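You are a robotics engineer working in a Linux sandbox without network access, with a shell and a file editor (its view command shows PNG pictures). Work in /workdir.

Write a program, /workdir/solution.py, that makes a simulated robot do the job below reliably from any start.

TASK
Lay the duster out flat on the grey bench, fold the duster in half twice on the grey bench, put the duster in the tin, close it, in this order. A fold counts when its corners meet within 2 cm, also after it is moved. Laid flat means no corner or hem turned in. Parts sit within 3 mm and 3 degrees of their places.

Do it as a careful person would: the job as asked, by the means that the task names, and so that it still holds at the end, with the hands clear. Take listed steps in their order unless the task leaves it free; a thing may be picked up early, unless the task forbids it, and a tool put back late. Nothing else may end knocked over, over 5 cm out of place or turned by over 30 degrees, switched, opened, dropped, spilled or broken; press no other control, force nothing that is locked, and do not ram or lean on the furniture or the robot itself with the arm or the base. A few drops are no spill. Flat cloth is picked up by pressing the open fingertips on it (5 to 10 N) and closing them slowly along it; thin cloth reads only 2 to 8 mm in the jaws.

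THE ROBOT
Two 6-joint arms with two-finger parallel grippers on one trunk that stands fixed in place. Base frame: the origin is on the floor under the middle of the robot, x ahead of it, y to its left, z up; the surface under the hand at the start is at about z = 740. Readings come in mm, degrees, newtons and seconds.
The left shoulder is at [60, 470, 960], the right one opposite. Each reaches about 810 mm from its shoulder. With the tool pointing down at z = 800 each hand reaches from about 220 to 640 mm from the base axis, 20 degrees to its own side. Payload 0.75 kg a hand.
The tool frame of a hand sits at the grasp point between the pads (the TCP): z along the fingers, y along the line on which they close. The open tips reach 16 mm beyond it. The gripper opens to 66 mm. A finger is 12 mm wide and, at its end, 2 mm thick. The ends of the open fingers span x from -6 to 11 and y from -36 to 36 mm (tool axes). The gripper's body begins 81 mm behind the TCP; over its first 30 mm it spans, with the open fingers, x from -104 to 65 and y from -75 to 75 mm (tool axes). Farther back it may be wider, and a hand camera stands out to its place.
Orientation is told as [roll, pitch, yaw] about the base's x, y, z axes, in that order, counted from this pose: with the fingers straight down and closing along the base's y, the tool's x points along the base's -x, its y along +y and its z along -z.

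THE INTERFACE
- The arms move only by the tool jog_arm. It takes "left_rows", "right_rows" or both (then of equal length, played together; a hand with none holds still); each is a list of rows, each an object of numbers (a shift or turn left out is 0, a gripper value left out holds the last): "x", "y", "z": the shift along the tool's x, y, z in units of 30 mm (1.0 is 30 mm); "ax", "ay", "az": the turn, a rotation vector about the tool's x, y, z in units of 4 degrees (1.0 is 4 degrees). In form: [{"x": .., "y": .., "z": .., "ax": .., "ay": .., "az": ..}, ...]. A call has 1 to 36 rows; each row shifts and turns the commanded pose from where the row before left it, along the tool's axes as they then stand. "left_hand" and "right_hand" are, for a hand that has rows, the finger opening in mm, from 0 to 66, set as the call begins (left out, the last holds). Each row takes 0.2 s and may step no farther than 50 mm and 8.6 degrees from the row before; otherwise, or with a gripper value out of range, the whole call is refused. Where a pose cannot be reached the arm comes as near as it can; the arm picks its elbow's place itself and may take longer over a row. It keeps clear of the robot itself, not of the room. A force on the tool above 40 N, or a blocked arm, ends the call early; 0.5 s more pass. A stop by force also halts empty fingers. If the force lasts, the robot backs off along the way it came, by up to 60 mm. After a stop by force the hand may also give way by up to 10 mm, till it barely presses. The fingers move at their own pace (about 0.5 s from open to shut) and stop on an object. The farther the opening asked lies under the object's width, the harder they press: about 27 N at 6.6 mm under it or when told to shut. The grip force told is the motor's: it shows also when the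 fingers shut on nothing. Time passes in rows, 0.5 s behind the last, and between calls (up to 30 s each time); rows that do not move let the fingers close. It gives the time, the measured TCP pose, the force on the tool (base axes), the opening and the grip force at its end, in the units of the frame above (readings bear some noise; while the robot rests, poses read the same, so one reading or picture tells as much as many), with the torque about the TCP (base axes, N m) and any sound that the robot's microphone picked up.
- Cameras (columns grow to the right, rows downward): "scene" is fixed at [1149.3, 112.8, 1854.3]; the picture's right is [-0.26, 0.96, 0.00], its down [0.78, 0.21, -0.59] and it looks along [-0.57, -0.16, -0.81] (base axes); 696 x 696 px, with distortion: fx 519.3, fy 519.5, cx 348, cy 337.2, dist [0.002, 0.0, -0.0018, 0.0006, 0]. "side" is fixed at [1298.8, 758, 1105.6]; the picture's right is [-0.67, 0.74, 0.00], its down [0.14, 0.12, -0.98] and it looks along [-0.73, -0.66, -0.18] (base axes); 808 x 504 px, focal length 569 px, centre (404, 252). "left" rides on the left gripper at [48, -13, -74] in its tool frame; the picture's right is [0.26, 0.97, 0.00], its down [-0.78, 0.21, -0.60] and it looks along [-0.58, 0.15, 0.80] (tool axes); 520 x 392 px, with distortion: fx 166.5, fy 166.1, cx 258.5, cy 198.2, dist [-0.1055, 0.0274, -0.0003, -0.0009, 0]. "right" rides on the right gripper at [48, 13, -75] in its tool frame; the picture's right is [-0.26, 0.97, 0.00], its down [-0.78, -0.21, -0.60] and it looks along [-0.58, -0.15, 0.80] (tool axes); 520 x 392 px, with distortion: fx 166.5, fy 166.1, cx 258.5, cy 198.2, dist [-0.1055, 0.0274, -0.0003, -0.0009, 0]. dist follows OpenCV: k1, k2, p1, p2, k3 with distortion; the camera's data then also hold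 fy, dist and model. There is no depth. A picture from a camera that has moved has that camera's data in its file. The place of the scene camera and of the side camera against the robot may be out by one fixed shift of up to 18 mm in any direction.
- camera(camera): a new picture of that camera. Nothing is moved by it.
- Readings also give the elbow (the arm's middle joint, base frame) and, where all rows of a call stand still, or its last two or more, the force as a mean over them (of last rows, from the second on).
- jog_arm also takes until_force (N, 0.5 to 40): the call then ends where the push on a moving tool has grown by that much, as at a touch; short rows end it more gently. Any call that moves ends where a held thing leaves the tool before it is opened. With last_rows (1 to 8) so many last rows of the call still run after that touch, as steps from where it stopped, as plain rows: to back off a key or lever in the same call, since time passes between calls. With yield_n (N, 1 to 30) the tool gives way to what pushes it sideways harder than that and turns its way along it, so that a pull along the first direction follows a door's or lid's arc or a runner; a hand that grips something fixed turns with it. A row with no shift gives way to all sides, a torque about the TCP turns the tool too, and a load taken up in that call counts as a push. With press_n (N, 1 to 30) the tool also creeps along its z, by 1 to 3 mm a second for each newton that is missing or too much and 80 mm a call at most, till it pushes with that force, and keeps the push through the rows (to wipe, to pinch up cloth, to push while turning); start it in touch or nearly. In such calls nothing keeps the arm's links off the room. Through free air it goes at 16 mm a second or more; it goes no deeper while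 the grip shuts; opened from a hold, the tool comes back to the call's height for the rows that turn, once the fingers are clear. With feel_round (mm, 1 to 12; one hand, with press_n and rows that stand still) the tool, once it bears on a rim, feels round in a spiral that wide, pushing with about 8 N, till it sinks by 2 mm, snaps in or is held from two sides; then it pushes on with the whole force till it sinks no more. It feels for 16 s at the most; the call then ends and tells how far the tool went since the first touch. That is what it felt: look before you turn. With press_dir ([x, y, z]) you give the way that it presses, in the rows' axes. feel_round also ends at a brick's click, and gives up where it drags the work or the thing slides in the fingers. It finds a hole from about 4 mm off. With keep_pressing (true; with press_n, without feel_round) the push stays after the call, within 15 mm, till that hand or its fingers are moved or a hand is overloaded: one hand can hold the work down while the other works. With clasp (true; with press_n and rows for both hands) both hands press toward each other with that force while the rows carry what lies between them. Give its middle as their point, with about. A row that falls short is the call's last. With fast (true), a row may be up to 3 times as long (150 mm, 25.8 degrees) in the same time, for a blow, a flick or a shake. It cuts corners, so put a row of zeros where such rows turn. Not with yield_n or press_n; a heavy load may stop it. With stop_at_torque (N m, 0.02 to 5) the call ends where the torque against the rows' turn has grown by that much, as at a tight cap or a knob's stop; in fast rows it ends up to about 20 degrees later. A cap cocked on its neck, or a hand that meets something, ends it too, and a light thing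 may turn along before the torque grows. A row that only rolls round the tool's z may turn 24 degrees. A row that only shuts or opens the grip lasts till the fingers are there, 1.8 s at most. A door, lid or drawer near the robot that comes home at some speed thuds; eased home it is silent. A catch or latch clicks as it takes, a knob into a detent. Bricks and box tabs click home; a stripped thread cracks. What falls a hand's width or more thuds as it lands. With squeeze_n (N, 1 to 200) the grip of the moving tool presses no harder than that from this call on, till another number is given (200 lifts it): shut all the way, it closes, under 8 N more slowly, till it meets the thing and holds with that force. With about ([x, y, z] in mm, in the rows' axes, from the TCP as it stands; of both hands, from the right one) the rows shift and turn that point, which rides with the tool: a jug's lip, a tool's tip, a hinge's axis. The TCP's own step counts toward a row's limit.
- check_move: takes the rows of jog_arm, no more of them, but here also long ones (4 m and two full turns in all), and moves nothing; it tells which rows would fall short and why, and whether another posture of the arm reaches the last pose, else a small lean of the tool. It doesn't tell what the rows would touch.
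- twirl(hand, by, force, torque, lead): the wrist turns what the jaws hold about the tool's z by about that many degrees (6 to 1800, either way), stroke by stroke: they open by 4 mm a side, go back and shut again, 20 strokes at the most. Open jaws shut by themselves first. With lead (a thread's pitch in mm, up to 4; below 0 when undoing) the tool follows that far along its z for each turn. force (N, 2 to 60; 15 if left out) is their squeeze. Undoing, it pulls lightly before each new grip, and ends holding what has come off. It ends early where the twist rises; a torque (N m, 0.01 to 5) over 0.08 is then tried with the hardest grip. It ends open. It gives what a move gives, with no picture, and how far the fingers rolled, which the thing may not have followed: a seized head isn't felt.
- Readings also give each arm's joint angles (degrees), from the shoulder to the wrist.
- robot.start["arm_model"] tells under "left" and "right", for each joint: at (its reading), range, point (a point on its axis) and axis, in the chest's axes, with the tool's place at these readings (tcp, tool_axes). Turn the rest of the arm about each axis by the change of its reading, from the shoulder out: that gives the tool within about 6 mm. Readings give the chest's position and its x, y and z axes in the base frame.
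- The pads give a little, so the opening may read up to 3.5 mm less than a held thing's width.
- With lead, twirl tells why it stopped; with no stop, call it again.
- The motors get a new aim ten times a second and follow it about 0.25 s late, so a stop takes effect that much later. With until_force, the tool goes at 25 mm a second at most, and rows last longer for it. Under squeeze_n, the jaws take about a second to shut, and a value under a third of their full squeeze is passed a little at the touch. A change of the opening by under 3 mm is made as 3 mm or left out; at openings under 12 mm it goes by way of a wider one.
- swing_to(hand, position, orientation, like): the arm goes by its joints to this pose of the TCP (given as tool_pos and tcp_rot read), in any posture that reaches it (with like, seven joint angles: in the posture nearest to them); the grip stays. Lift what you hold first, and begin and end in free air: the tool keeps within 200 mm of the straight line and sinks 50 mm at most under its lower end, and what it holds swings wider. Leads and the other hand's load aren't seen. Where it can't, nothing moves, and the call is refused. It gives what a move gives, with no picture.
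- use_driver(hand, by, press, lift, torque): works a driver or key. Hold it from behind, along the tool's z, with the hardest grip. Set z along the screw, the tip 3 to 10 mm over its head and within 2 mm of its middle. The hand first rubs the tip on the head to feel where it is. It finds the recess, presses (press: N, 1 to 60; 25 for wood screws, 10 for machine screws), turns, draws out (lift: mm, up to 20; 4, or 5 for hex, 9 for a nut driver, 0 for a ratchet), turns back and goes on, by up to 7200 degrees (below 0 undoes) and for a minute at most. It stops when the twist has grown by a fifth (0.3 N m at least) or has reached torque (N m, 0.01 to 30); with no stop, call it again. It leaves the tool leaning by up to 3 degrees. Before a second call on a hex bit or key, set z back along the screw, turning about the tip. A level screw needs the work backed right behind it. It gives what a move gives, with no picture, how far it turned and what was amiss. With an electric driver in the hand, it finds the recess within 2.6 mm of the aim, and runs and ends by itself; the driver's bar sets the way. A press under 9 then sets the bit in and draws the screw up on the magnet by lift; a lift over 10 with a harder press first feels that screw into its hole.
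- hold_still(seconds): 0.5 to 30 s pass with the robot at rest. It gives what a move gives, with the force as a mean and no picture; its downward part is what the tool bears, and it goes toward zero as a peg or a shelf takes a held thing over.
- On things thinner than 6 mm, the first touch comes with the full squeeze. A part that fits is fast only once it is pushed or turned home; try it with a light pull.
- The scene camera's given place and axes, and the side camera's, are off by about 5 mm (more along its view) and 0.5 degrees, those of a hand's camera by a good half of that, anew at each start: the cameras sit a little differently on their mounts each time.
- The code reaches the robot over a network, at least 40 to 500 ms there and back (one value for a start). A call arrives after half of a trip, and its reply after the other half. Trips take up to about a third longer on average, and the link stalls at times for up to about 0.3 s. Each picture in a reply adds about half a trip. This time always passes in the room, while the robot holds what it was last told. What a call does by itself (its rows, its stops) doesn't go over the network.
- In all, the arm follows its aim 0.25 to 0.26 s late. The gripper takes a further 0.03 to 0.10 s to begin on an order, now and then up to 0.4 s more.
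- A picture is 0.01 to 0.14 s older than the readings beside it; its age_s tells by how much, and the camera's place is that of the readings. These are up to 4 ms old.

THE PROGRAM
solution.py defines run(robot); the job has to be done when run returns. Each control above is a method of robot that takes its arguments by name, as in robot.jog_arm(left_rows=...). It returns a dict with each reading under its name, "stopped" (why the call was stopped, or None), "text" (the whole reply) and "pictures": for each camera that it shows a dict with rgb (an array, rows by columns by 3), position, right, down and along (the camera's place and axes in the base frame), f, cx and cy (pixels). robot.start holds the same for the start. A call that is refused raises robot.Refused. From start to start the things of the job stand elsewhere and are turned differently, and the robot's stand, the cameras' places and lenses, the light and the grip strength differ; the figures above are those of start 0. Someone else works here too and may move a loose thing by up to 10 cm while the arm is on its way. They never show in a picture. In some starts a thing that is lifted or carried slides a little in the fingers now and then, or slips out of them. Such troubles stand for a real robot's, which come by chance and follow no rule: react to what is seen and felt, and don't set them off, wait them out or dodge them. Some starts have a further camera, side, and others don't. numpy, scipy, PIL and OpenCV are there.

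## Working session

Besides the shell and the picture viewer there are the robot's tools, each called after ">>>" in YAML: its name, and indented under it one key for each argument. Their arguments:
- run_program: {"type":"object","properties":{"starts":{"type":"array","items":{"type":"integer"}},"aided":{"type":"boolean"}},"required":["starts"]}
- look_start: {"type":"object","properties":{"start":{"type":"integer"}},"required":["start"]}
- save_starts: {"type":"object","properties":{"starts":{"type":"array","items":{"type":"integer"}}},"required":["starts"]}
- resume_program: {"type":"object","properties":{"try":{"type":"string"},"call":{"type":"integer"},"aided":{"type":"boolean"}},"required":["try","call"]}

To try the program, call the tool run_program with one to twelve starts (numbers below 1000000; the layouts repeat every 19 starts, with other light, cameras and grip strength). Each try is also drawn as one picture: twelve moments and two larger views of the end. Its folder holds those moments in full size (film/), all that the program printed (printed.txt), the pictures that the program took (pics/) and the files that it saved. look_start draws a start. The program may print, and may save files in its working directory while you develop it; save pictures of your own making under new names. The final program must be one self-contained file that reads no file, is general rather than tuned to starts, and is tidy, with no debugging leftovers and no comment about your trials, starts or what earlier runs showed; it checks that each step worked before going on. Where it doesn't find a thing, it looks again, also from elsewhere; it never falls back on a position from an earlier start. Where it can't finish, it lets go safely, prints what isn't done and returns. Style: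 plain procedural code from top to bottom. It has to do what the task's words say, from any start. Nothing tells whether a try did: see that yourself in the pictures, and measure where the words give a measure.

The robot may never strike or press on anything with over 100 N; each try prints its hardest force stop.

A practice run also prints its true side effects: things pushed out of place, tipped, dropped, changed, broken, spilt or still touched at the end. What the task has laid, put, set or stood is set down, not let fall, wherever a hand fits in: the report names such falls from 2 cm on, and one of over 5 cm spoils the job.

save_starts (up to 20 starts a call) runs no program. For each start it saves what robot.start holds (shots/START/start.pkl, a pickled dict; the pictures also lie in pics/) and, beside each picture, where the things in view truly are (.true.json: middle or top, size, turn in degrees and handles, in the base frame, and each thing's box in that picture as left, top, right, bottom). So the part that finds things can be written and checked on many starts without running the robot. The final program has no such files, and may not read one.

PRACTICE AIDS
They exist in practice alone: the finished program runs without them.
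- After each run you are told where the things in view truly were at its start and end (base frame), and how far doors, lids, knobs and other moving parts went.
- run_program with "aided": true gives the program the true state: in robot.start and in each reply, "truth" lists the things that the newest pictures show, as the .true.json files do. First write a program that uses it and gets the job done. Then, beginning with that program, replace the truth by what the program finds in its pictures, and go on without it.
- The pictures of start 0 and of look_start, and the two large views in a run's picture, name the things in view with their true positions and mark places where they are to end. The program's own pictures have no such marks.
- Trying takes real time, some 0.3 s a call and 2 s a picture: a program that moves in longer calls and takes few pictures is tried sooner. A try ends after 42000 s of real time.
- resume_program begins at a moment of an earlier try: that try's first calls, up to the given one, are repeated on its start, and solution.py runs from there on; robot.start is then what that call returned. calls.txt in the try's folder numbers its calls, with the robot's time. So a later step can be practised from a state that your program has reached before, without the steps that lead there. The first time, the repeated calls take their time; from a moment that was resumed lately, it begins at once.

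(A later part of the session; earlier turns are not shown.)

```bash
cd /workdir; cat src/i_main.py; cat dev/x2.py; cat dev/full.py; cat dev/build.sh; cat dev/hooks.py
```

```text
# ---------------------------------------------------------------- the job

def pack_duster():
    """Lays the duster flat, folds it twice and puts it in the tin; begins again where a step has gone wrong."""
    while S.reply["time"] < PATIENCE:
        park()
        locate("tin")
        locate("lid")
        clear_lid()
        square = lay_flat()
        mark("flat")
        try:
            strip = fold_once(square)
            mark("strip")
            packet = None if strip is None else fold_again(strip)
            mark("packet")
            packet = None if packet is None else lay_afresh(packet)
            if packet is not None and put_in_tin(packet):
                return
        except OutOfReach as reason:
            note(reason)
        set_down(HANDS)
    raise Trouble("the duster is not folded and in the tin")


def run(robot):
    begin(robot)
    left_to_do = "lay the duster flat, fold it twice, put it in the tin, close the tin"
    try:
        if not calibrate():
            park()
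            calibrate()
        mark("cal")
        pack_duster()
        left_to_do = "close the tin"
        close_tin()
        park()
    except (Trouble, robot.Refused) as reason:
        print(f"Stopped: {reason}. Not done: {left_to_do}.")
        set_down(HANDS)
VERBOSE = False
LIMIT = 470
_trail_down = trail_down
def trail_down(paths, quick):
    if quick or len(paths) > 1: return _trail_down(paths, quick)
    hand, path = next(iter(paths.items()))
    for k, pose in enumerate(path):
        move({hand: pose}, 16.0 if k < len(path) - 1 else 9.0)
        if k >= len(path) - 6:
            glance('side' if 'side' in S.robot.start['pictures'] else 'scene')
            note('trail', hand, k, pose_of(hand)[0] - [0, 0, 740], true_corners() - pose_of(hand)[0] * [1, 1, 0] - [0, 0, 740], quiet=True)
_packet_place = packet_place
def run(robot):
    global RIDGE, SECOND_LAY, lay_poses
    if int(round(robot.start['left_tool_pos'][0] * 10)) % 2:
        RIDGE = RIDGE[:-1] + ((42, 18),); print('OFF CENTRE')
        _lay = lay_poses
        def lay_poses(pose, way, tilt, steps):
            if tilt == PACKET_TILT and steps == SECOND_LAY + LEAVE: pose = shifted(pose, np.r_[20 * toward(way + 90), 0])
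            return _lay(pose, way, tilt, steps)
    dev_run(robot, job)
VERBOSE = False
LIMIT = 1000
def run(robot): dev_run(robot, job)
#!/bin/bash
cd /workdir; cat src/*.py dev/hooks.py "$@" > solution.py; python3 -m py_compile solution.py && rm -rf __pycache__ && echo BUILD OK


# ================================================================ development hooks
import pickle, copy, traceback, base64, zlib, time as _time
np.set_printoptions(precision=1, suppress=True, linewidth=250)
LOG = []
class Spy:
    def __init__(self, robot):
        self.robot, self.start, self.Refused = robot, robot.start, robot.Refused
        self.n = CALL0
        self.truth = {t['name']: t for t in robot.start.get('truth') or []}
    def __getattr__(self, name):
        def call(**kw):
            if getattr(S, 'reply', {}).get('time', 0) > LIMIT: raise SystemError('time limit')
            r = getattr(self.robot, name)(**kw); self.n += 1
            self.truth.update({t['name']: t for t in r.get('truth') or []})
            e = {k: v for k, v in r.items() if k not in ('pictures',)}
            e['pictures'] = {c: {k: v for k, v in p.items() if k != 'rgb'} for c, p in (r.get('pictures') or {}).items()}
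            LOG.append(('call', self.n, name, kw, e))
            return r
        return call
CALL0 = 0
VERBOSE = True
LIMIT = 1e9
def state():
    return copy.deepcopy({k: v for k, v in vars(S).items() if k not in ('robot', 'reply', 'views', 'scene')})
def mark(tag):
    LOG.append(('mark', S.robot.n, tag, state(), copy.deepcopy(S.robot.truth)))
def say(*a):
    line = ' '.join([f'[{S.robot.n} {S.reply["time"]:.0f}s]'] + [f'{x:.1f}' if isinstance(x, float) else str(x) for x in a]); LOG.append(('say', S.robot.n, line))
    if VERBOSE: print(line)
def true_corners():
    return np.array(S.robot.truth['duster']['own_corners'])
def dev_run(robot, body):
    t0 = _time.time(); spy = Spy(robot)
    try:
        body(spy)
    except Exception:
        print(traceback.format_exc()[-500:] if 'time limit' not in traceback.format_exc()[-40:] else 'time limit')
    finally:
        try: mark('end')
        except Exception: pass
        pickle.dump(LOG, open('log.pkl', 'wb')); print('wall', round(_time.time() - t0))
def restore(robot, blob):
    vars(S).update(pickle.loads(zlib.decompress(base64.b64decode(blob)))); S.robot = robot; S.reply = robot.start
def gauge():
    T = S.robot.truth; d = lambda n, k: np.r_[S.things[n][:2] - T[k]['centre'][:2], wrap(S.things[n][2] - T[k]['yaw'], 90)]
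    return d('lid', 'blue lid'), d('tin', 'tin')
def note(*a, quiet=False):
    LOG.append(('note', S.robot.n, tuple(str(x) if isinstance(x, Exception) else x for x in a)))
    if not quiet: say(*a)
def glance(*cams):
    for c in cams:
        try: S.robot.camera(camera=c)
        except S.robot.Refused: pass
def layout(robot):
    T = {t['name']: t for t in robot.start['truth']}
    return int(np.linalg.norm(np.array(TINS) - T['tin']['centre'][:2], axis=1).argmin())
TINS = [[499, -421], [355, -218], [409, -307], [430, -221], [465, -358], [511, -316], [470, -388], [400, -286], [366, -282], [374, -369], [398, -328], [408, -233], [406, -460], [281, -322], [475, -399], [433, -280], [391, -371], [430, -285], [519, -394]]
def lid_on_tin():
    T = S.robot.truth; l, t = T['blue lid'], T['tin']
    return np.r_[np.array(l['centre']) - t['centre'], wrap(l['yaw'] - t['yaw'], 90), l['tilt']]
def rect_of(outline):
    (cx, cy), (w, h), a = cv2.minAreaRect(outline.astype(np.float32)); 
    while abs(a) > 45: a, w, h = a - math.copysign(90, a), h, w
    return np.array([cx, cy]), np.array([w, h]), a
def glance(*cams, quiet=False):
    for c in cams:
        try: S.robot.camera(camera=c)
        except S.robot.Refused: pass
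def spread_of():
    C = true_corners(); D = np.linalg.norm(C[:, None] - C[None], axis=2)
    return np.sort(D[np.triu_indices(4, 1)]).round().astype(int)
def tell_corners(cam=None):
    if cam: glance(cam)
    return (spread_of(),) if 'duster' in S.robot.truth else ()
def witness(outline):
    box, stray = box_round(outline); mark('see'); D = S.robot.truth.get('duster')
    say('SEE', box[3:].round().astype(int), f'stray {stray:.0f} area {cv2.contourArea(outline.astype(np.float32)) / 240**2:.2f}', *((f"| open {D['lies_open']}", spread_of(), f"top {D['top_z'] - 740:.0f}") if D else ()))
def confess(pair):
    if 'duster' in S.robot.truth:
        C = true_corners(); D = {h: np.linalg.norm(C[:, :2] - g.corner.place, axis=1) for h, g in pair[1].items()}
        say('pair', pair[0], *[f'{h[0]} c{d.argmin()}/{d.min():.0f}' for h, d in D.items()])
_gauge, _lid_on_tin = gauge, lid_on_tin
def gauge(): return _gauge() if 'tin' in S.robot.truth else (None, None)
def lid_on_tin(): return _lid_on_tin() if 'tin' in S.robot.truth else None
job = run
def tell_heights():
    glance('side', 'scene')
    return (np.sort(true_corners()[:, 2] - 740).round().astype(int),) if 'duster' in S.robot.truth else ()
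def shot(tag, hand='left'):
    glance(hand, 'side'); D = S.robot.truth.get('duster')
    note('shot', tag, pose_of(hand)[0] - [0, 0, 740], 'gap', S.arm[hand].gap, 'grip', S.arm[hand].squeeze, 'F', S.arm[hand].force[2], *((spread_of(), 'top', D['top_z'] - 740) if D else ()))
```

```bash
cd /workdir; cat src/a_geometry.py src/c_motion.py
```

```text
"""Lays the duster flat, folds it twice, puts it in the tin and closes the tin.

Lengths are in mm and angles in degrees, in the robot's base frame. A pose is a pair
(place of the fingertips' middle, tool axes as columns).
"""
import itertools
import math
from types import SimpleNamespace

import cv2
import numpy as np
from scipy.ndimage import gaussian_filter1d
from scipy.spatial.transform import Rotation
from scipy.special import expit

HANDS = ("left", "right")
SIDE = {"left": 1.0, "right": -1.0}
JOINTS = [0, 1, 3, 4, 5, 6]
UP = np.array([0.0, 0.0, 1.0])
DOWN_POSE = np.diag([-1.0, 1.0, -1.0])
TIP = np.array([3.0, 0.0, 16.0])            # the middle between the fingertips, in tool axes
OPEN = 66.0
PATIENCE = 3000.0                           # seconds after which no new attempt is begun

BENCH_Z = 740.0
BENCH_HALF = (342.0, 592.0)
LID_HALF, LID_TOP, LID_PLATE = 87.0, 6.0, 1.0
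TIN_HALF, TIN_INSIDE, TIN_HEIGHT, TIN_FLOOR = 85.0, 82.0, 43.5, 4.0
DUSTER = 245.0

FINGER_EDGES = (((6.5, 33.0, 16.0), (0.5, 33.0, 16.0), (0, -1, 0)),        # tool axes: from, to, outward
                ((-1.7, 33.0, 13.0), (-5.9, 33.0, -9.0), (-1, -0.5, 0)),
                ((8.9, 37.0, 13.0), (13.1, 44.0, -6.0), (1, 0, 0.3)))

S = SimpleNamespace()           # all that the program knows about the robot and the room


class Trouble(Exception):
    """The job cannot be carried on."""


class OutOfReach(Trouble):
    """A move was not begun because the arm does not reach one of its poses."""


# ---------------------------------------------------------------- geometry

def unit(v):
    v = np.asarray(v, float)
    return v / (np.linalg.norm(v, axis=-1, keepdims=True) + 1e-12)


def norm(v):
    return float(np.linalg.norm(v))


def wrap(angle, period=360.0):
    return (angle + period / 2) % period - period / 2


def heading(v):
    return math.degrees(math.atan2(v[1], v[0]))


def toward(angle):
    return np.array([math.cos(math.radians(angle)), math.sin(math.radians(angle))])


def across(v):
    """The vector turned a quarter turn to the left, seen from above."""
    return np.array([-v[1], v[0]])


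def above(xy, height):
    return np.array([xy[0], xy[1], BENCH_Z + height])


def turn(vector):
    return cv2.Rodrigues(np.radians(np.asarray(vector, float)))[0]


def turn_between(a, b):
    """The rotation vector that takes axes a to axes b."""
    return Rotation.from_matrix(b @ a.T).as_rotvec(degrees=True)


def grip_axes(yaw, lean=0.0, roll=0.0):
    """Tool axes with the camera looking toward yaw and the tips leaning that way by lean."""
    return turn([0, 0, yaw]) @ turn([0, -lean, 0]) @ turn([roll, 0, 0]) @ DOWN_POSE


def shifted(pose, by):
    return pose[0] + np.asarray(by, float), pose[1]


def turned(pose, by):
    return pose[0], turn(by) @ pose[1]


def tilted(pose, way, angle):
    """The pose with the hand's body swung about the fingertips toward the heading way."""
    return turned(pose, np.r_[across(toward(way)), 0.0] * angle)


def between(a, b, share):
    return a[0] + share * (b[0] - a[0]), turn(share * turn_between(a[1], b[1])) @ a[1]


def carried(pose, start, end):
    """The hand's pose when the thing that it holds has gone from one (x, y, yaw) to another."""
    spin = turn([0.0, 0.0, end[2] - start[2]])
    return spin @ (pose[0] - np.r_[start[:2], 0.0]) + np.r_[end[:2], 0.0], spin @ pose[1]


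# ---------------------------------------------------------------- the arms' kinematics

def load_arm(hand, start):
    model, chest = start["arm_model"][hand], np.array(start["chest position"], float)
    u, _, vt = np.linalg.svd(np.array(model["tool_axes"], float).T)
    arm = SimpleNamespace(
        at=np.array(model["at"], float)[JOINTS], limits=np.array(model["range"], float)[JOINTS],
        points=np.array(model["point"], float)[JOINTS] + chest,
        axes=unit(np.array(model["axis"], float)[JOINTS]),
        tcp=np.array(model["tcp"], float) + chest, tool=u @ vt,
        offset=np.zeros(6), mount_error=np.zeros(6))
    picture = start["pictures"][hand]
    arm.mount = (arm.tool.T @ (picture["position"] - arm.tcp), arm.tool.T @ camera_axes(picture).T)
    return arm


def forward(arm, q):
    """TCP, tool axes and their change with each joint (mm and degrees a degree)."""
    rot, shift, axes, points = np.eye(3), np.zeros(3), [], []
    for axis, point, angle in zip(arm.axes, arm.points, q - arm.at):
        axes.append(rot @ axis)
        points.append(rot @ point + shift)
        step = turn(axis * angle)
        shift, rot = shift + rot @ (point - step @ point), rot @ step
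    tcp = rot @ arm.tcp + shift
    rates = np.vstack([np.radians(np.cross(axes, tcp - np.array(points))).T, np.array(axes).T])
    return tcp, rot @ arm.tool, rates


def inverse(arm, tcp, axes):
    """Joint angles, elbow up, for a TCP pose; None where the arm does not reach it."""
    shoulder, elbow, wrist = arm.points[1], arm.points[2], arm.points[4]
    upper, fore = norm(elbow - shoulder), norm(wrist - elbow)

    def outline(reach):
        span = norm(reach)
        rise = math.asin(reach[2] / span) + math.acos((upper**2 + span**2 - fore**2) / (2 * upper * span))
        bend = math.acos((upper**2 + fore**2 - span**2) / (2 * upper * fore))
        return np.array([heading(reach) * arm.axes[0][2], -math.degrees(rise), -math.degrees(bend)])

    reach = tcp - axes @ arm.tool.T @ (arm.tcp - wrist) - shoulder
    if not 100 < norm(reach) < upper + fore - 1:
        return None
    q = arm.at.copy()
    q[:3] += outline(reach) - outline(wrist - shoulder)
    q[3:] = 0.0, 90.0, 0.0
    _, now, rates = forward(arm, q)
    along, sideways, pointing = rates[3:, 3], rates[3:, 4], axes[:, 2]
    q[4] = math.degrees(math.acos(np.clip(pointing @ along * np.sign(along @ reach), -1, 1)))
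    flat = unit(pointing - along * (pointing @ along))
    q[3] = math.degrees(math.atan2(np.cross(now[:, 2], flat) @ along, now[:, 2] @ flat))
    _, now, rates = forward(arm, q)
    q[5] = turn_between(now, axes) @ rates[3:, 5]
    for _ in range(2):
        place, now, rates = forward(arm, q)
        q += np.linalg.lstsq(rates, np.r_[tcp - place, turn_between(now, axes)], rcond=1e-4)[0]
    return q


def joints_for(hand, pose, margin=3.0):
    """The joint readings at which the fingertips truly are at the pose, or None."""
    arm = S.arm[hand]
    q = inverse(arm, pose[0] - pose[1] @ TIP, pose[1])
    if q is None:
        return None
    q = q - arm.offset
    inside = (q > arm.limits[:, 0] + margin) & (q < arm.limits[:, 1] - margin)
    return q if inside.all() and q[4] > 12 and abs(q[3]) < 125 else None


def pose_at(hand, q):
    """Where the fingertips truly are at these joint readings."""
    tcp, axes, _ = forward(S.arm[hand], q + S.arm[hand].offset)
    return tcp + axes @ TIP, axes


# ---------------------------------------------------------------- cameras

def camera_axes(picture):
    u, _, vt = np.linalg.svd(np.array([picture["right"], picture["down"], picture["along"]], float))
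    return u @ vt


def make_view(name, picture):
    """A picture with its colours scaled so that the bench is white, and its camera."""
    rgb = picture["rgb"].astype(np.float32)
    soft = cv2.GaussianBlur(rgb, (0, 0), 2).reshape(-1, 3)[::5]
    low, high = soft.min(1), soft.max(1)
    grey = (low > 80) & (high < 1.35 * low) & (soft[:, 1] > 0.94 * soft[:, 0])
    white = np.median(soft[grey], 0) if grey.sum() > 200 else np.full(3, 180.0)
    view = SimpleNamespace(
        name=name, image=rgb / white.astype(np.float32), q=None,
        told=(np.array(picture["position"], float), camera_axes(picture).T),
        focal=np.array([picture["f"], picture.get("fy", picture["f"])], float),
        middle=np.array([picture["cx"], picture["cy"]], float),
        dist=np.array(picture.get("dist", np.zeros(5)), float))
    if name in HANDS:
        place, axes = S.arm[name].mount
        tool = view.told[1] @ axes.T
        view.q = inverse(S.arm[name], view.told[0] - tool @ place, tool)
    place_camera(view)
    return view


def place_camera(view, play=0.0):
    """Sets the view's true place and axes from the calibration."""
    if view.name in HANDS:
        arm = S.arm[view.name]
        tcp, tool, rates = forward(arm, view.q + arm.offset + play)
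        view.place = tcp + tool @ (arm.mount[0] + arm.mount_error[:3])
        view.axes = tool @ turn(arm.mount_error[3:]) @ arm.mount[1]
        view.tcp, view.tool = tcp, tool
        view.rates = np.vstack([rates[:3] + np.radians(np.cross(rates[3:].T, view.place - tcp)).T, rates[3:]])
    else:
        view.place = view.told[0] + S.scene_error[:3]
        view.axes = turn(S.scene_error[3:]) @ view.told[1]


def project(view, points):
    local = (np.asarray(points, float) - view.place) @ view.axes
    depth = np.maximum(local[..., 2], 1e-3)
    x, y = np.clip(local[..., 0] / depth, -4, 4), np.clip(local[..., 1] / depth, -4, 4)
    k1, k2, p1, p2, k3 = view.dist
    r2 = x * x + y * y
    gain = 1 + r2 * (k1 + r2 * (k2 + r2 * k3))
    bent = [x * gain + 2 * p1 * x * y + p2 * (r2 + 2 * x * x), y * gain + 2 * p2 * x * y + p1 * (r2 + 2 * y * y)]
    return np.stack(bent, -1) * view.focal + view.middle


def sample(image, pixels):
    pixels = pixels.astype(np.float32)
    return cv2.remap(image, pixels[..., 0], pixels[..., 1], cv2.INTER_LINEAR)


def plan_view(view, low, high, height, step):
    """The picture as seen from above on a level plane: rows run along x, columns along y."""
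    x, y = np.meshgrid(np.arange(low[0], high[0], step), np.arange(low[1], high[1], step), indexing="ij")
    return sample(view.image, project(view, np.stack([x, y, np.full(x.shape, BENCH_Z + height)], -1)))


def is_grey(c, least=0.55):
    return (c.min(-1) > least) & (c.max(-1) < 1.25 * c.min(-1))


def is_blue(c):
    return (c[..., 2] > 1.5 * c[..., 0]) & (c[..., 1] > 1.12 * c[..., 0]) & (c[..., 2] > 0.3)


def is_dark(c):
    return c.max(-1) < 0.36


def is_purple(c):
    return (c[..., 0] > 1.08 * c[..., 1] + 0.01) & (c[..., 2] > 1.3 * c[..., 1] + 0.03)



# ---------------------------------------------------------------- moving the arms

SAG = np.array([0.0, 0.27, 0.2, 0.6, 0.0, -0.35])       # a joint's reading less its command, without friction
STICK = np.array([0.25, 0.5, 0.42, 0.17, 0.17, 0.25])   # how far a joint trails its command


def take(reply):
    """Stores the readings of a reply."""
    S.reply = reply
    for hand in HANDS:
        arm = S.arm[hand]
        axes = Rotation.from_euler("xyz", reply[hand + "_tcp_rot"], degrees=True).as_matrix() @ DOWN_POSE
        q = inverse(arm, np.array(reply[hand + "_tool_pos"], float), axes)
        arm.q = np.array(reply[hand + "_joint angles"], float)[JOINTS] if q is None else q
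        arm.gap, arm.squeeze = reply[hand + "_finger_gap"], reply[hand + "_grip_force"]
        arm.force = np.array(reply.get(hand + "_mean force") or reply[hand + "_wrist_force"], float)
        arm.moment = np.array(reply[hand + "_moment"], float)
    return reply


def pose_of(hand):
    return pose_at(hand, S.arm[hand].q)


def rows_between(a, b, step, spin):
    return max(1, math.ceil(norm(b[0] - a[0]) / step), math.ceil(norm(turn_between(a[1], b[1])) / spin))


def row_from(a, b):
    shift, spin = a[1].T @ (b[0] - a[0]) / 30, a[1].T @ turn_between(a[1], b[1]) / 4
    return dict(zip(("x", "y", "z", "ax", "ay", "az"), map(float, np.r_[shift, spin])))


def joint_leg(hand, q, goal, count):
    """Joint readings along the straight line to a pose or, where that leaves the reach, by the joints."""
    end, start = joints_for(hand, goal, 0.0), pose_at(hand, q)
    if end is None:
        raise OutOfReach(f"the {hand} hand cannot reach {np.round(goal[0])}")
    leg = [joints_for(hand, between(start, goal, i / count), 0.0) for i in range(1, count)] + [end]
    if any(point is None for point in leg):
        return [q + (end - q) * (i + 1) / count for i in range(count)]
    return leg


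def plan_rows(tracks, pace):
    """Rows that take the arms along their joint readings, each joint led by as much as it trails."""
    rows = {hand: [] for hand in tracks}
    for points in zip(*tracks.values()):
        steps = {}
        for hand, q in zip(tracks, points):
            arm = S.arm[hand]
            last = forward(arm, arm.planned - SAG + STICK * arm.lead)
            arm.planned, arm.lead = q, np.clip(arm.lead + (q - arm.planned) / 0.08, -1, 1)
            steps[hand] = last, forward(arm, q - SAG + STICK * arm.lead)
        count = max(rows_between(*step, pace * 48.0, pace * 8.3) for step in steps.values())
        for hand, step in steps.items():
            rows[hand] += [row_from(between(*step, i / count), between(*step, (i + 1) / count)) for i in range(count)]
    return rows


def aim_of(hand):
    return pose_at(hand, S.arm[hand].planned)


def move(paths, step=30.0, grips=None, touching=False, **options):
    """Moves hands together through their lists of poses, step mm to a row. Gives why it was stopped, or None.
    Unless a hand is touching something, its next move starts from where it has got to."""
    paths = {hand: [aim_of(hand)] + (path if isinstance(path, list) else [path]) for hand, path in paths.items()}
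    tracks, pace = {hand: [S.arm[hand].planned] for hand in paths}, 3.0 if options.get("fast") else 1.0
    for k in range(1, max(map(len, paths.values()))):
        legs = {hand: (path[min(k, len(path)) - 1], path[min(k, len(path) - 1)]) for hand, path in paths.items()}
        count = max(rows_between(*leg, step, pace * 6.5) for leg in legs.values())
        for hand, leg in legs.items():
            tracks[hand] += joint_leg(hand, tracks[hand][-1], leg[1], count)
    rows = plan_rows({hand: track[1:] for hand, track in tracks.items()}, pace)
    options.update({hand + "_hand": float(gap) for hand, gap in (grips or {}).items()})
    stopped = None
    for first in range(0, max(map(len, rows.values())), 36):
        if not stopped:
            part = {hand + "_rows": rows[hand][first:first + 36] for hand in rows}
            stopped = take(S.robot.jog_arm(**part, **options))["stopped"]
    for hand in paths:
        if stopped or not touching:
            S.arm[hand].planned = S.arm[hand].q
    return stopped


def still(hands, count=1, grips=None, **options):
    """Rows that do not move: for the fingers, for pressing and for a steady force reading."""
    options.update({hand + "_hand": float(gap) for hand, gap in (grips or {}).items()})
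    return take(S.robot.jog_arm(**{hand + "_rows": [{}] * count for hand in hands}, **options))


def settle(goals, within=1.5, tries=3):
    """Corrects what the soft joints leave over."""
    for _ in range(tries):
        off = {hand: goal for hand, goal in goals.items() if norm(pose_of(hand)[0] - goal[0]) > within}
        if not off:
            break
        move(off)


def look(camera):
    return make_view(camera, S.robot.camera(camera=camera)["pictures"][camera])


def within_reach(hand, pose):
    """The pose or, if the arm does not reach it, the nearest one on the way to the parking place."""
    for share in np.arange(0.0, 1.0, 0.04):
        if joints_for(hand, between(pose, parked(hand), share), 2.0) is not None:
            return between(pose, parked(hand), share)
    return parked(hand)


def raised(hand, by):
    return within_reach(hand, shifted(aim_of(hand), by * UP))


def begin(robot):
    S.robot, S.scene_error, S.chance = robot, np.zeros(6), np.random.default_rng(0)
    S.arm = {hand: load_arm(hand, robot.start) for hand in HANDS}
    take(robot.start)
    for arm in S.arm.values():
        arm.planned, arm.lead = arm.q, np.zeros(6)


def parked(hand):
    return above((300.0, 330.0 * SIDE[hand]), 260.0), grip_axes(-30.0 * SIDE[hand])


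def park(hands=HANDS):
    """Takes the hands up and out of the scene camera's view of the work."""
    away = [hand for hand in hands if norm(aim_of(hand)[0] - parked(hand)[0]) > 25]
    if away:
        move({hand: [raised(hand, max(0.0, BENCH_Z + 100 - aim_of(hand)[0][2])), parked(hand)] for hand in away}, 40.0)


def survey():
    """Pictures in which to seek a thing: from the scene camera, then with the hands parked, then from the hands."""
    yield look("scene")
    park()
    yield look("scene")
    for y, yaw in ((330.0, 0.0), (170.0, 0.0), (400.0, 60.0)):
        move({hand: (above((350.0, SIDE[hand] * y), 260.0), grip_axes(SIDE[hand] * yaw)) for hand in HANDS}, 40.0)
        yield from map(look, HANDS)
    park()


def notice(name, view, lift=0.0):
    """Seeks the lid or the tin in a picture and takes note of its place. Tells whether it was found."""
    found = find_lid(view, LID_TOP + lift) if name == "lid" else find_tin(view)
    if found is not None:
        S.things[name] = fit_thing(name, found, view, lift)[0]
    return found is not None


def locate(name, lift=0.0):
    if not any(notice(name, view, lift) for view in survey()):
        raise Trouble(f"the {name} is not to be seen")


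def see_closely(hand, name, lift=0.0):
    """Refines the thing's place with the hand's camera. Gives how much higher than told its four corners are,
    or None if it is not where it was thought to be."""
    thing, agree, heights = fit_thing(name, S.things[name], look(hand), lift, loose=True)
    note("closely", hand, name, thing - S.things[name], agree, heights, quiet=agree >= 22)
    if agree < 22 or norm((thing - S.things[name])[:2]) > 20 or abs(heights).max() > 14:
        return None
    S.things[name] = thing
    return heights


def calibrate():
    """Looks at the lid, the tin and the bench from several postures and fits the arms and cameras to them.
    Tells whether the pictures agree with the result."""
    views = [look("scene")] + [make_view(hand, S.robot.start["pictures"][hand]) for hand in HANDS]
    S.things = {"bench": find_bench(views[0])}
    locate("lid")
    locate("tin")
    for dx, dy, height, yaw, lean in ((0, 0, 195, 0, 0), (0, -60, 145, 85, 0), (20, -40, 145, 0, 25), (0, 40, 125, -90, 0),
                                      (-20, 60, 145, -130, 0), (-60, -120, 145, -30, 10)):
        goals = {}
        for hand, name in zip(HANDS, ("lid", "tin")):
            x, y = np.clip(S.things[name][0], 280.0, 470.0) + dx, max(SIDE[hand] * S.things[name][1], 260.0) + dy
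            goals[hand] = within_reach(hand, (above((x, SIDE[hand] * y), height), grip_axes(SIDE[hand] * yaw, lean)))
        move({hand: [goal, goal] for hand, goal in goals.items()}, 38.0, {hand: OPEN for hand in HANDS})
        views += [look(hand) for hand in HANDS]
    agree = adjust(views)
    note("calibrated", *[f"{share:.2f}/{count}" for share, count in agree.values()])
    return all(share > 0.6 for share, _ in agree.values())
```

```bash
cd /workdir; cat src/d_cloth.py src/e_grips.py
```

```text
# ---------------------------------------------------------------- seeing the duster

CORNER_WEIGHTS = (-0.087, -0.29, 5.4, 0.019, -1.39, -5.6)


def cloth_mask(plan, dimmest):
    """Where the plan shows the duster, out to the middle of its blurred edge, at no less than a share of its usual brightness."""
    sure = is_purple(plan)
    if not sure.any():
        return sure
    tint = plan[..., 0] + plan[..., 2] - 2 * plan[..., 1]
    edge = (cv2.dilate(sure.astype(np.uint8), np.ones((11, 11))) > 0) & (plan[..., 0] > plan[..., 1])
    return (sure | edge & (tint > 0.42 * np.median(tint[sure]))) & (plan[..., 2] > dimmest * np.median(plan[sure, 2]))


def footprint(view, low, high, height=1.5, dimmest=0.0):
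    """The duster's outline as points 1 mm apart, anticlockwise, and for each how bright it is just outside:
    about 1 on bare bench, less in the shadow of a raised fold, and dark where the robot hides the hem."""
    plan = plan_view(view, low, high, height, 1.0)
    mask = cv2.morphologyEx(cloth_mask(plan, dimmest).astype(np.uint8), cv2.MORPH_CLOSE, np.ones((7, 7)))
    mask = cv2.morphologyEx(mask, cv2.MORPH_OPEN, np.ones((3, 3)))
    contours = cv2.findContours(mask, cv2.RETR_EXTERNAL, cv2.CHAIN_APPROX_NONE)[0]
    if not contours or max(map(cv2.contourArea, contours)) < 400:
        return None, None
    points = gaussian_filter1d(low + max(contours, key=cv2.contourArea)[:, 0, ::-1], 1.0, axis=0, mode="wrap")
    run = np.r_[0, np.cumsum(np.linalg.norm(np.diff(points, axis=0), axis=1))]
    outline = np.stack([np.interp(np.arange(0, run[-1], 1.0), run, points[:, k]) for k in (0, 1)], -1)
    outward = unit(np.roll(outline, 4, 0) - np.roll(outline, -4, 0))[:, ::-1] * [-1, 1]
    beside = np.array([outline + gap * outward - low for gap in (3.0, 6.0)])
    return outline, sample(plan.max(-1), beside[..., ::-1]).min(0)


def line_through(points):
    """Middle, direction (first to last) and scatter of a row of points."""
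    middle = points.mean(0)
    direction = np.linalg.svd(points - middle, full_matrices=False)[2][0]
    direction = direction * np.sign(direction @ (points[-1] - points[0]))
    return middle, direction, float(np.std((points - middle) @ across(direction)))


def crossing(first, second):
    """Where two lines meet."""
    (p, u, _), (q, v, _) = first, second
    return p + u * ((q - p) @ across(v)) / (u @ across(v) + 1e-9)


def find_corners(outline, light, eye):
    """The outline's pointed places, best first. Merit is the log of the odds that one is a corner of the duster and
    no fold's tip: it is sharp, casts no shadow, lies far out and does not rise away from the eye."""
    count, corners = len(outline), []
    back, ahead = unit(np.roll(outline, 14, 0) - outline), unit(np.roll(outline, -14, 0) - outline)
    bend = wrap(np.degrees(np.arctan2(ahead[:, 1], ahead[:, 0]) - np.arctan2(-back[:, 1], -back[:, 0])))
    for i in np.flatnonzero(bend > 35):
        around = np.arange(i - 12, i + 13) % count
        if bend[i] < bend[around].max():
            continue
        lines = []
        for way in (1, -1):
            points, run = outline[(i + way * np.arange(5, 55)) % count], 14
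            while run < 50 and line_through(points[:run + 6])[2] < 0.45 + 0.004 * run:
                run += 6
            lines.append(line_through(points[:run]))
        u, v = lines[0][1], lines[1][1]
        angle = wrap(heading(v) - heading(u))
        if not 20 < angle < 140:
            continue
        place = crossing(*lines)
        blunt = float(np.linalg.norm(outline - place, axis=1).min())
        place, inward = place if blunt < 5 else outline[i], unit(u + v)
        cues = [max(0.0, angle - 90), min(blunt, 10.0), light[around].min(),
                norm(place - outline.mean(0)), inward @ unit(eye[:2] - place), 1.0]
        merit = float(np.dot(cues, CORNER_WEIGHTS))
        corners.append(SimpleNamespace(place=place, inward=inward, angle=angle, index=i, merit=merit))
    return sorted(corners, key=lambda corner: -corner.merit)


def area_of(outline):
    return cv2.contourArea(outline.astype(np.float32))


def tips_of(outline):
    """The four points of the outline that span the largest quadrilateral, anticlockwise."""
    hull = cv2.convexHull(outline.astype(np.float32))[:, 0].astype(float)
    hull = hull[np.argsort([heading(point - hull.mean(0)) for point in hull])]
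    best = 0.0, None
    for i, first in enumerate(hull):
        for j in range(i + 2, len(hull)):
            sides = (hull - first) @ across(hull[j] - first)
            if np.ptp(sides) > best[0]:
                best = np.ptp(sides), [i, sides.argmin(), j, sides.argmax()]
    return hull[best[1]]


def sharpened(outline, tip):
    """Where the hems beside this tip of the outline would meet if its corner lay flat."""
    index = np.linalg.norm(outline - tip, axis=1).argmin()
    place = crossing(*(line_through(outline[(index + way * np.arange(30, 70)) % len(outline)]) for way in (1, -1)))
    return place if norm(place - tip) < 27 and norm(place - outline.mean(0)) > norm(tip - outline.mean(0)) else tip


def square_through(tips):
    """(x, y, yaw) of the square that fits four points best; its corners are in the points' order."""
    middle = tips.mean(0)
    spokes = sum(complex(*(tip - middle)) * (-1j) ** k for k, tip in enumerate(tips))
    return np.r_[middle, math.degrees(np.angle(spokes)) - 45.0]


def fit_box(points, box):
    """Fits a rectangle (x, y, yaw, length along yaw, width) to outline points."""
    first, box = np.array(box, float), np.array(box, float)
    for reach in (30.0, 20.0, 12.0, 8.0, 5.0):
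        normal, pull = 0.01 * np.eye(5), 0.01 * (first - box)
        for k in range(4):
            out = toward(box[2] + 90 * k)
            depth, along = (points - box[:2]) @ out - box[3 + k % 2] / 2, (points - box[:2]) @ across(out)
            near = (abs(depth) < reach) & (abs(along) < box[4 - k % 2] / 2 - 8)
            rows = np.tile(np.r_[out, 0.0, 0.5 * (k % 2 == 0), 0.5 * (k % 2)], (near.sum(), 1))
            rows[:, 2] = -np.radians(along[near])
            weights = 1 / (1 + (3 * depth[near] / reach) ** 2)
            normal += rows.T @ (rows * weights[:, None])
            pull += rows.T @ (weights * depth[near])
        box += np.linalg.solve(normal, pull)
    return box


def box_round(outline, yaw=0.0):
    """The rectangle that fits the outline, counted from the side nearest to yaw, and how far the two stray apart."""
    middle, size, angle = cv2.minAreaRect(outline.astype(np.float32))
    quarters = round((yaw - angle) / 90)
    box = fit_box(outline, np.r_[middle, angle + 90 * quarters, size[::-1] if quarters % 2 else size])
    axes = np.array([toward(box[2]), toward(box[2] + 90)])
    local = (outline - box[:2]) @ axes.T
    corners = box[3:] / 2 * np.array([(1, 1), (1, -1), (-1, 1), (-1, -1)])
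    blunt = np.linalg.norm(local[:, None] - corners, axis=2).min(0)
    return box, float(max(blunt.max(), abs((abs(local) - box[3:] / 2).max(1)).max()))


def is_sized(box, length, width, within):
    return abs(box[3] - length) < within and abs(box[4] - width) < within


def see_box(view, box, least=0.6):
    """The duster's rectangle as a hand's own camera shows it, or None where too little of its outline lies on one."""
    reach = max(box[3:]) * 0.75 + 110
    outline, light = footprint(view, box[:2] - reach, box[:2] + reach)
    if outline is None or (light > 0.45).sum() < 100:
        return None
    found = fit_box(outline[light > 0.45], box)
    local = (outline[light > 0.45] - found[:2]) @ np.array([toward(found[2]), toward(found[2] + 90)]).T
    on_rim = np.mean(abs((abs(local) - found[3:] / 2).max(1)) < 8)
    note("box", view.name, found, found[:2] - box[:2], f"{on_rim:.2f}", quiet=True)
    return found if on_rim > least and norm(found[:2] - box[:2]) < 30 else None


def see_duster():
    """Parks the hands and gives the duster's outline and its corners. Takes note if the tin or the lid has been moved."""
    park()
    for view in survey():
        if view.name == "scene":
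            notice("tin", view)
            notice("lid", view)
        outline, light = footprint(view, *bench_limits(-30.0))
        if outline is not None:
            park()
            witness(outline)
            return outline, find_corners(outline, light, view.place)
    raise Trouble("the duster is not to be seen")


# ---------------------------------------------------------------- room for the hands, and pinching cloth

HAND_BALLS = np.array([(0, 0, -50, 36), (0, 45, -112, 36), (0, -45, -112, 36), (-76, 0, -125, 36), (-36, 0, -115, 32),
                       (40, 0, -95, 26), (0, 0, -165, 45), (0, 0, -215, 45)], float)   # tool axes from the tips, radius
DECK_X, DECK_Z = 186.0, 836.0           # the front and the top of the robot's own deck
SPAN = 56.0                             # the opening at which cloth is pinched
HOLDS = 1.2                             # the least opening that tells of cloth in the jaws
GENTLE = 2.2                            # the opening that holds four layers lightly and two not at all


def balls(pose):
    return pose[0] + HAND_BALLS[:, :3] @ pose[1].T


def hand_gap(a, b):
    """The room between two hands at these poses."""
    radii = HAND_BALLS[:, 3]
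    return float((np.linalg.norm(balls(a)[:, None] - balls(b)[None], axis=2) - radii[:, None] - radii[None]).min())


def outside_square(thing, half, points):
    """How far points lie outside a square, seen from above."""
    offsets = np.asarray(points, float)[..., :2] - thing[:2]
    over = np.abs(np.stack([offsets @ toward(thing[2]), offsets @ toward(thing[2] + 90)], -1)) - half
    return np.linalg.norm(np.maximum(over, 0), axis=-1)


def has_room(hand, pose, things=("lid", "tin")):
    """Whether the arm reaches the pose with the hand clear of the deck, the bench and the things."""
    centres, radii = balls(pose), HAND_BALLS[:, 3]
    room = [np.hypot(np.maximum(centres[:, 0] - DECK_X, 0), np.maximum(centres[:, 2] - DECK_Z, 0)) - radii,
            (centres[:, 2] - BENCH_Z - 10 - radii)[1:]]
    tips = pose[0] + np.outer([-33.0, 0.0, 33.0], pose[1][:, 1])
    centres, radii = np.vstack([centres, tips]), np.r_[radii, 6.0, 6.0, 6.0]
    for name, half, top in (("tin", TIN_HALF, TIN_HEIGHT), ("lid", LID_HALF, LID_TOP), ("lid", 15.0, 35.0)):
        if name in things:
            over = np.maximum(centres[:, 2] - BENCH_Z - top, 0)
            room.append(np.hypot(outside_square(S.things[name], half, centres), over) - radii - 6)
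    return min(map(min, room)) > 0 and joints_for(hand, pose, 6.0) is not None


def yaw_for(hand, yaw):
    """The same yaw, counted so that the wrist can turn between any two of them."""
    return wrap(yaw + 45 * SIDE[hand]) - 45 * SIDE[hand]


def pinch_choices(hand, xy, closing):
    """The ways in which a hand can pinch at xy, its fingers closing along that heading: (cost, yaw, lean)."""
    choices = []
    for yaw in (yaw_for(hand, closing + 90), yaw_for(hand, closing - 90)):
        for lean in (0.0, 12.0, -12.0, 24.0, -24.0, 34.0):
            pose = above(xy, 0.0), grip_axes(yaw, lean)
            if has_room(hand, pose) and has_room(hand, shifted(pose, 110 * UP)):
                choices.append((abs(lean) / 40 + abs(yaw + 45 * SIDE[hand]) / 200, yaw, lean))
    return choices


def pressing(hands, force):
    """The options that make hands press straight down."""
    way = unit(np.mean([aim_of(hand)[1].T @ -UP for hand in hands], 0))
    return dict(press_n=force, press_dir=[float(v) for v in way])


def touch_down(poses, force, grips=None, within=8.0, ways_up=None):
    """Sets the fingertips down at these poses and presses. The soft joints let them land a little too far from the
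    shoulder, which is allowed for; where they still land beside, they are set down once more."""
    aims = {hand: shifted(pose, -3.0 * unit((pose[0] - S.arm[hand].points[1]) * [1, 1, 0])) for hand, pose in poses.items()}
    up = ways_up or {hand: UP for hand in poses}
    for last in (False, True):
        low = {hand: shifted(aim, 9 * up[hand]) for hand, aim in aims.items()}
        move({hand: [shifted(aim, 35 * up[hand]), low[hand]] for hand, aim in aims.items()}, 20.0, grips)
        settle(low, 2.0, 2)
        move({hand: shifted(aim, 2 * up[hand]) for hand, aim in aims.items()}, 3.0, touching=True)
        still(aims, 6, **pressing(aims, force))
        misses = {hand: (pose_of(hand)[0] - poses[hand][0]) * [1, 1, 0] for hand in aims}
        note("landed", *misses.values(), quiet=True)
        aims = {hand: shifted(aims[hand], -0.7 * miss) for hand, miss in misses.items() if norm(miss) > within}
        if last or not aims or any(joints_for(hand, aim, 0.5) is None for hand, aim in aims.items()):
            return
        move({hand: raised(hand, 25.0) for hand in aims}, 15.0)


def level(hands, force):
    """Rolls the pressing hands, by small steps, till both fingertips bear alike, as the torque tells."""
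    for _ in range(6):
        uneven = {hand: float(S.arm[hand].moment @ aim_of(hand)[1][:, 0]) for hand in hands}
        note("level", *[f"{m:.2f}" for m in uneven.values()], quiet=True)
        rows = {hand: [{"ax": float(np.clip(0.5 * moment, -0.2, 0.2))}, {}] for hand, moment in uneven.items() if abs(moment) > 0.13}
        if not rows:
            return
        take(S.robot.jog_arm(**{hand + "_rows": rows[hand] for hand in rows}, **pressing(rows, force)))


def holds(hand):
    return HOLDS < S.arm[hand].gap < 15 and S.arm[hand].squeeze > 2.0


def gather(hands, force, hold):
    """Closes the pressing fingertips slowly along the cloth, to the opening hold, and lifts them a little."""
    for gap in (45.0, 34.0, 24.0, 15.0, 7.0):
        still(hands, 1, {hand: gap for hand in hands}, **pressing(hands, force))
    move({hand: [shifted(aim_of(hand), rise * UP) for rise in (0.3, 0.6, 16.0)] for hand in hands}, 6.0, {hand: hold for hand in hands})


def pinch(poses, force=8.0, tries=2, within=8.0):
    """Presses the open fingertips on the cloth and closes them along it. Tells whether all hands hold some."""
    empty = dict(poses)
    for _ in range(tries):
        touch_down(empty, force, {hand: SPAN for hand in empty}, within)
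        level(empty, force)
        gather(empty, force, 0.0)
        note("pinch", [S.arm[hand].gap for hand in empty], quiet=all(map(holds, empty)))
        empty = {hand: pose for hand, pose in poses.items() if not holds(hand)}
        if not empty:
            return True
    return False


def let_go(hands):
    """Opens the fingers and draws them up off the cloth."""
    still(hands, 2, {hand: OPEN for hand in hands})
    move({hand: [raised(hand, 45.0), raised(hand, 100.0)] for hand in hands}, 20.0)


def set_down(hands):
    """Lowers what the hands hold to the bench, lets go and draws them up."""
    holding = [hand for hand in hands if holds(hand) and aim_of(hand)[0][2] > BENCH_Z + 20]
    if holding:
        move({hand: within_reach(hand, (above(aim_of(hand)[0], 12.0), aim_of(hand)[1])) for hand in holding}, 16.0)
    let_go(hands)


def see_corner(view, corner):
    """The corner as a hand's own camera shows it, or None where it is not there."""
    outline, light = footprint(view, corner.place - 130, corner.place + 130)
    if outline is None:
        return None
    near = [other for other in find_corners(outline, light, view.place)
            if norm(other.place - corner.place) < 25 and light[other.index] > 0.45]
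    if near:
        return min(near, key=lambda other: norm(other.place - corner.place) - 3 * other.merit).place
    nearest = outline[np.linalg.norm(outline - corner.place, axis=1).argmin()]
    return nearest if norm(nearest - corner.place) < 60 else None


def hanging_path(hand, places, yaw, middle):
    """Poses near that yaw, all turned alike, for carrying cloth through the places with the hand on its own side of y = middle."""
    inward = math.copysign(1.0, -SIDE[hand] * toward(yaw)[1])
    ways = [(lean + 1.5 * abs(swing) + 2 * abs(roll), swing, lean, roll) for lean in (0.0, 10.0, 20.0, 30.0, 40.0)
            for swing in (0.0, 18.0, -18.0, 36.0, -36.0) for roll in (0.0, 15.0)]
    for _, swing, lean, roll in sorted(ways):
        poses = [(place, turn([0, -roll, 0]) @ grip_axes(yaw + swing, inward * lean)) for place in places]
        aside = SIDE[hand] * (balls(poses[0])[:, 1] - middle) - HAND_BALLS[:, 3]
        if aside.min() > 3 and all(has_room(hand, pose, ()) for pose in poses):
            return poses
    return None


def hanging_paths(points, y, apart, yaws):
    """For both hands, so far apart along y, the poses at the points (x, height); or None."""
    paths = {hand: hanging_path(hand, [above((x, y + SIDE[hand] * apart / 2), height) for x, height in points], yaws[hand], y)
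             for hand in HANDS}
    return None if None in paths.values() else paths


def stretch(most):
    """Draws the hands apart till the cloth between them is just taut. Gives how far apart they are."""
    pulls = []
    while all(map(holds, HANDS)) and aim_of("left")[0][1] - aim_of("right")[0][1] < most:
        goals = {hand: shifted(aim_of(hand), [0.0, SIDE[hand] * 4.0, 0.0]) for hand in HANDS}
        if move(goals, 2.0, touching=True):
            break
        pulls.append((S.arm["right"].force[1] - S.arm["left"].force[1]) / 2)
        if pulls[-1] > (min(pulls[:-1]) + 2.5 if pulls[:-1] else 8.5):
            break
    apart = pose_of("left")[0][1] - pose_of("right")[0][1] - 6.0
    note("taut", apart)
    return apart


def trail_down(paths, quick):
    """Carries hanging cloth along the paths, down to the bench. The hands pass so many poses before the last
    quickly and from rest, so that the lower hem lands pointing back and is not tucked under."""
    move({hand: path[:-1 - quick] + [path[-2 - quick]] * min(quick, 3) for hand, path in paths.items()}, 16.0)
    note("lay", quick, *tell_heights(), quiet=True)
    if quick:
        move({hand: path[-1 - quick:-1] for hand, path in paths.items()}, 140.0, fast=True)
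    move({hand: path[-1] for hand, path in paths.items()}, 9.0)
```

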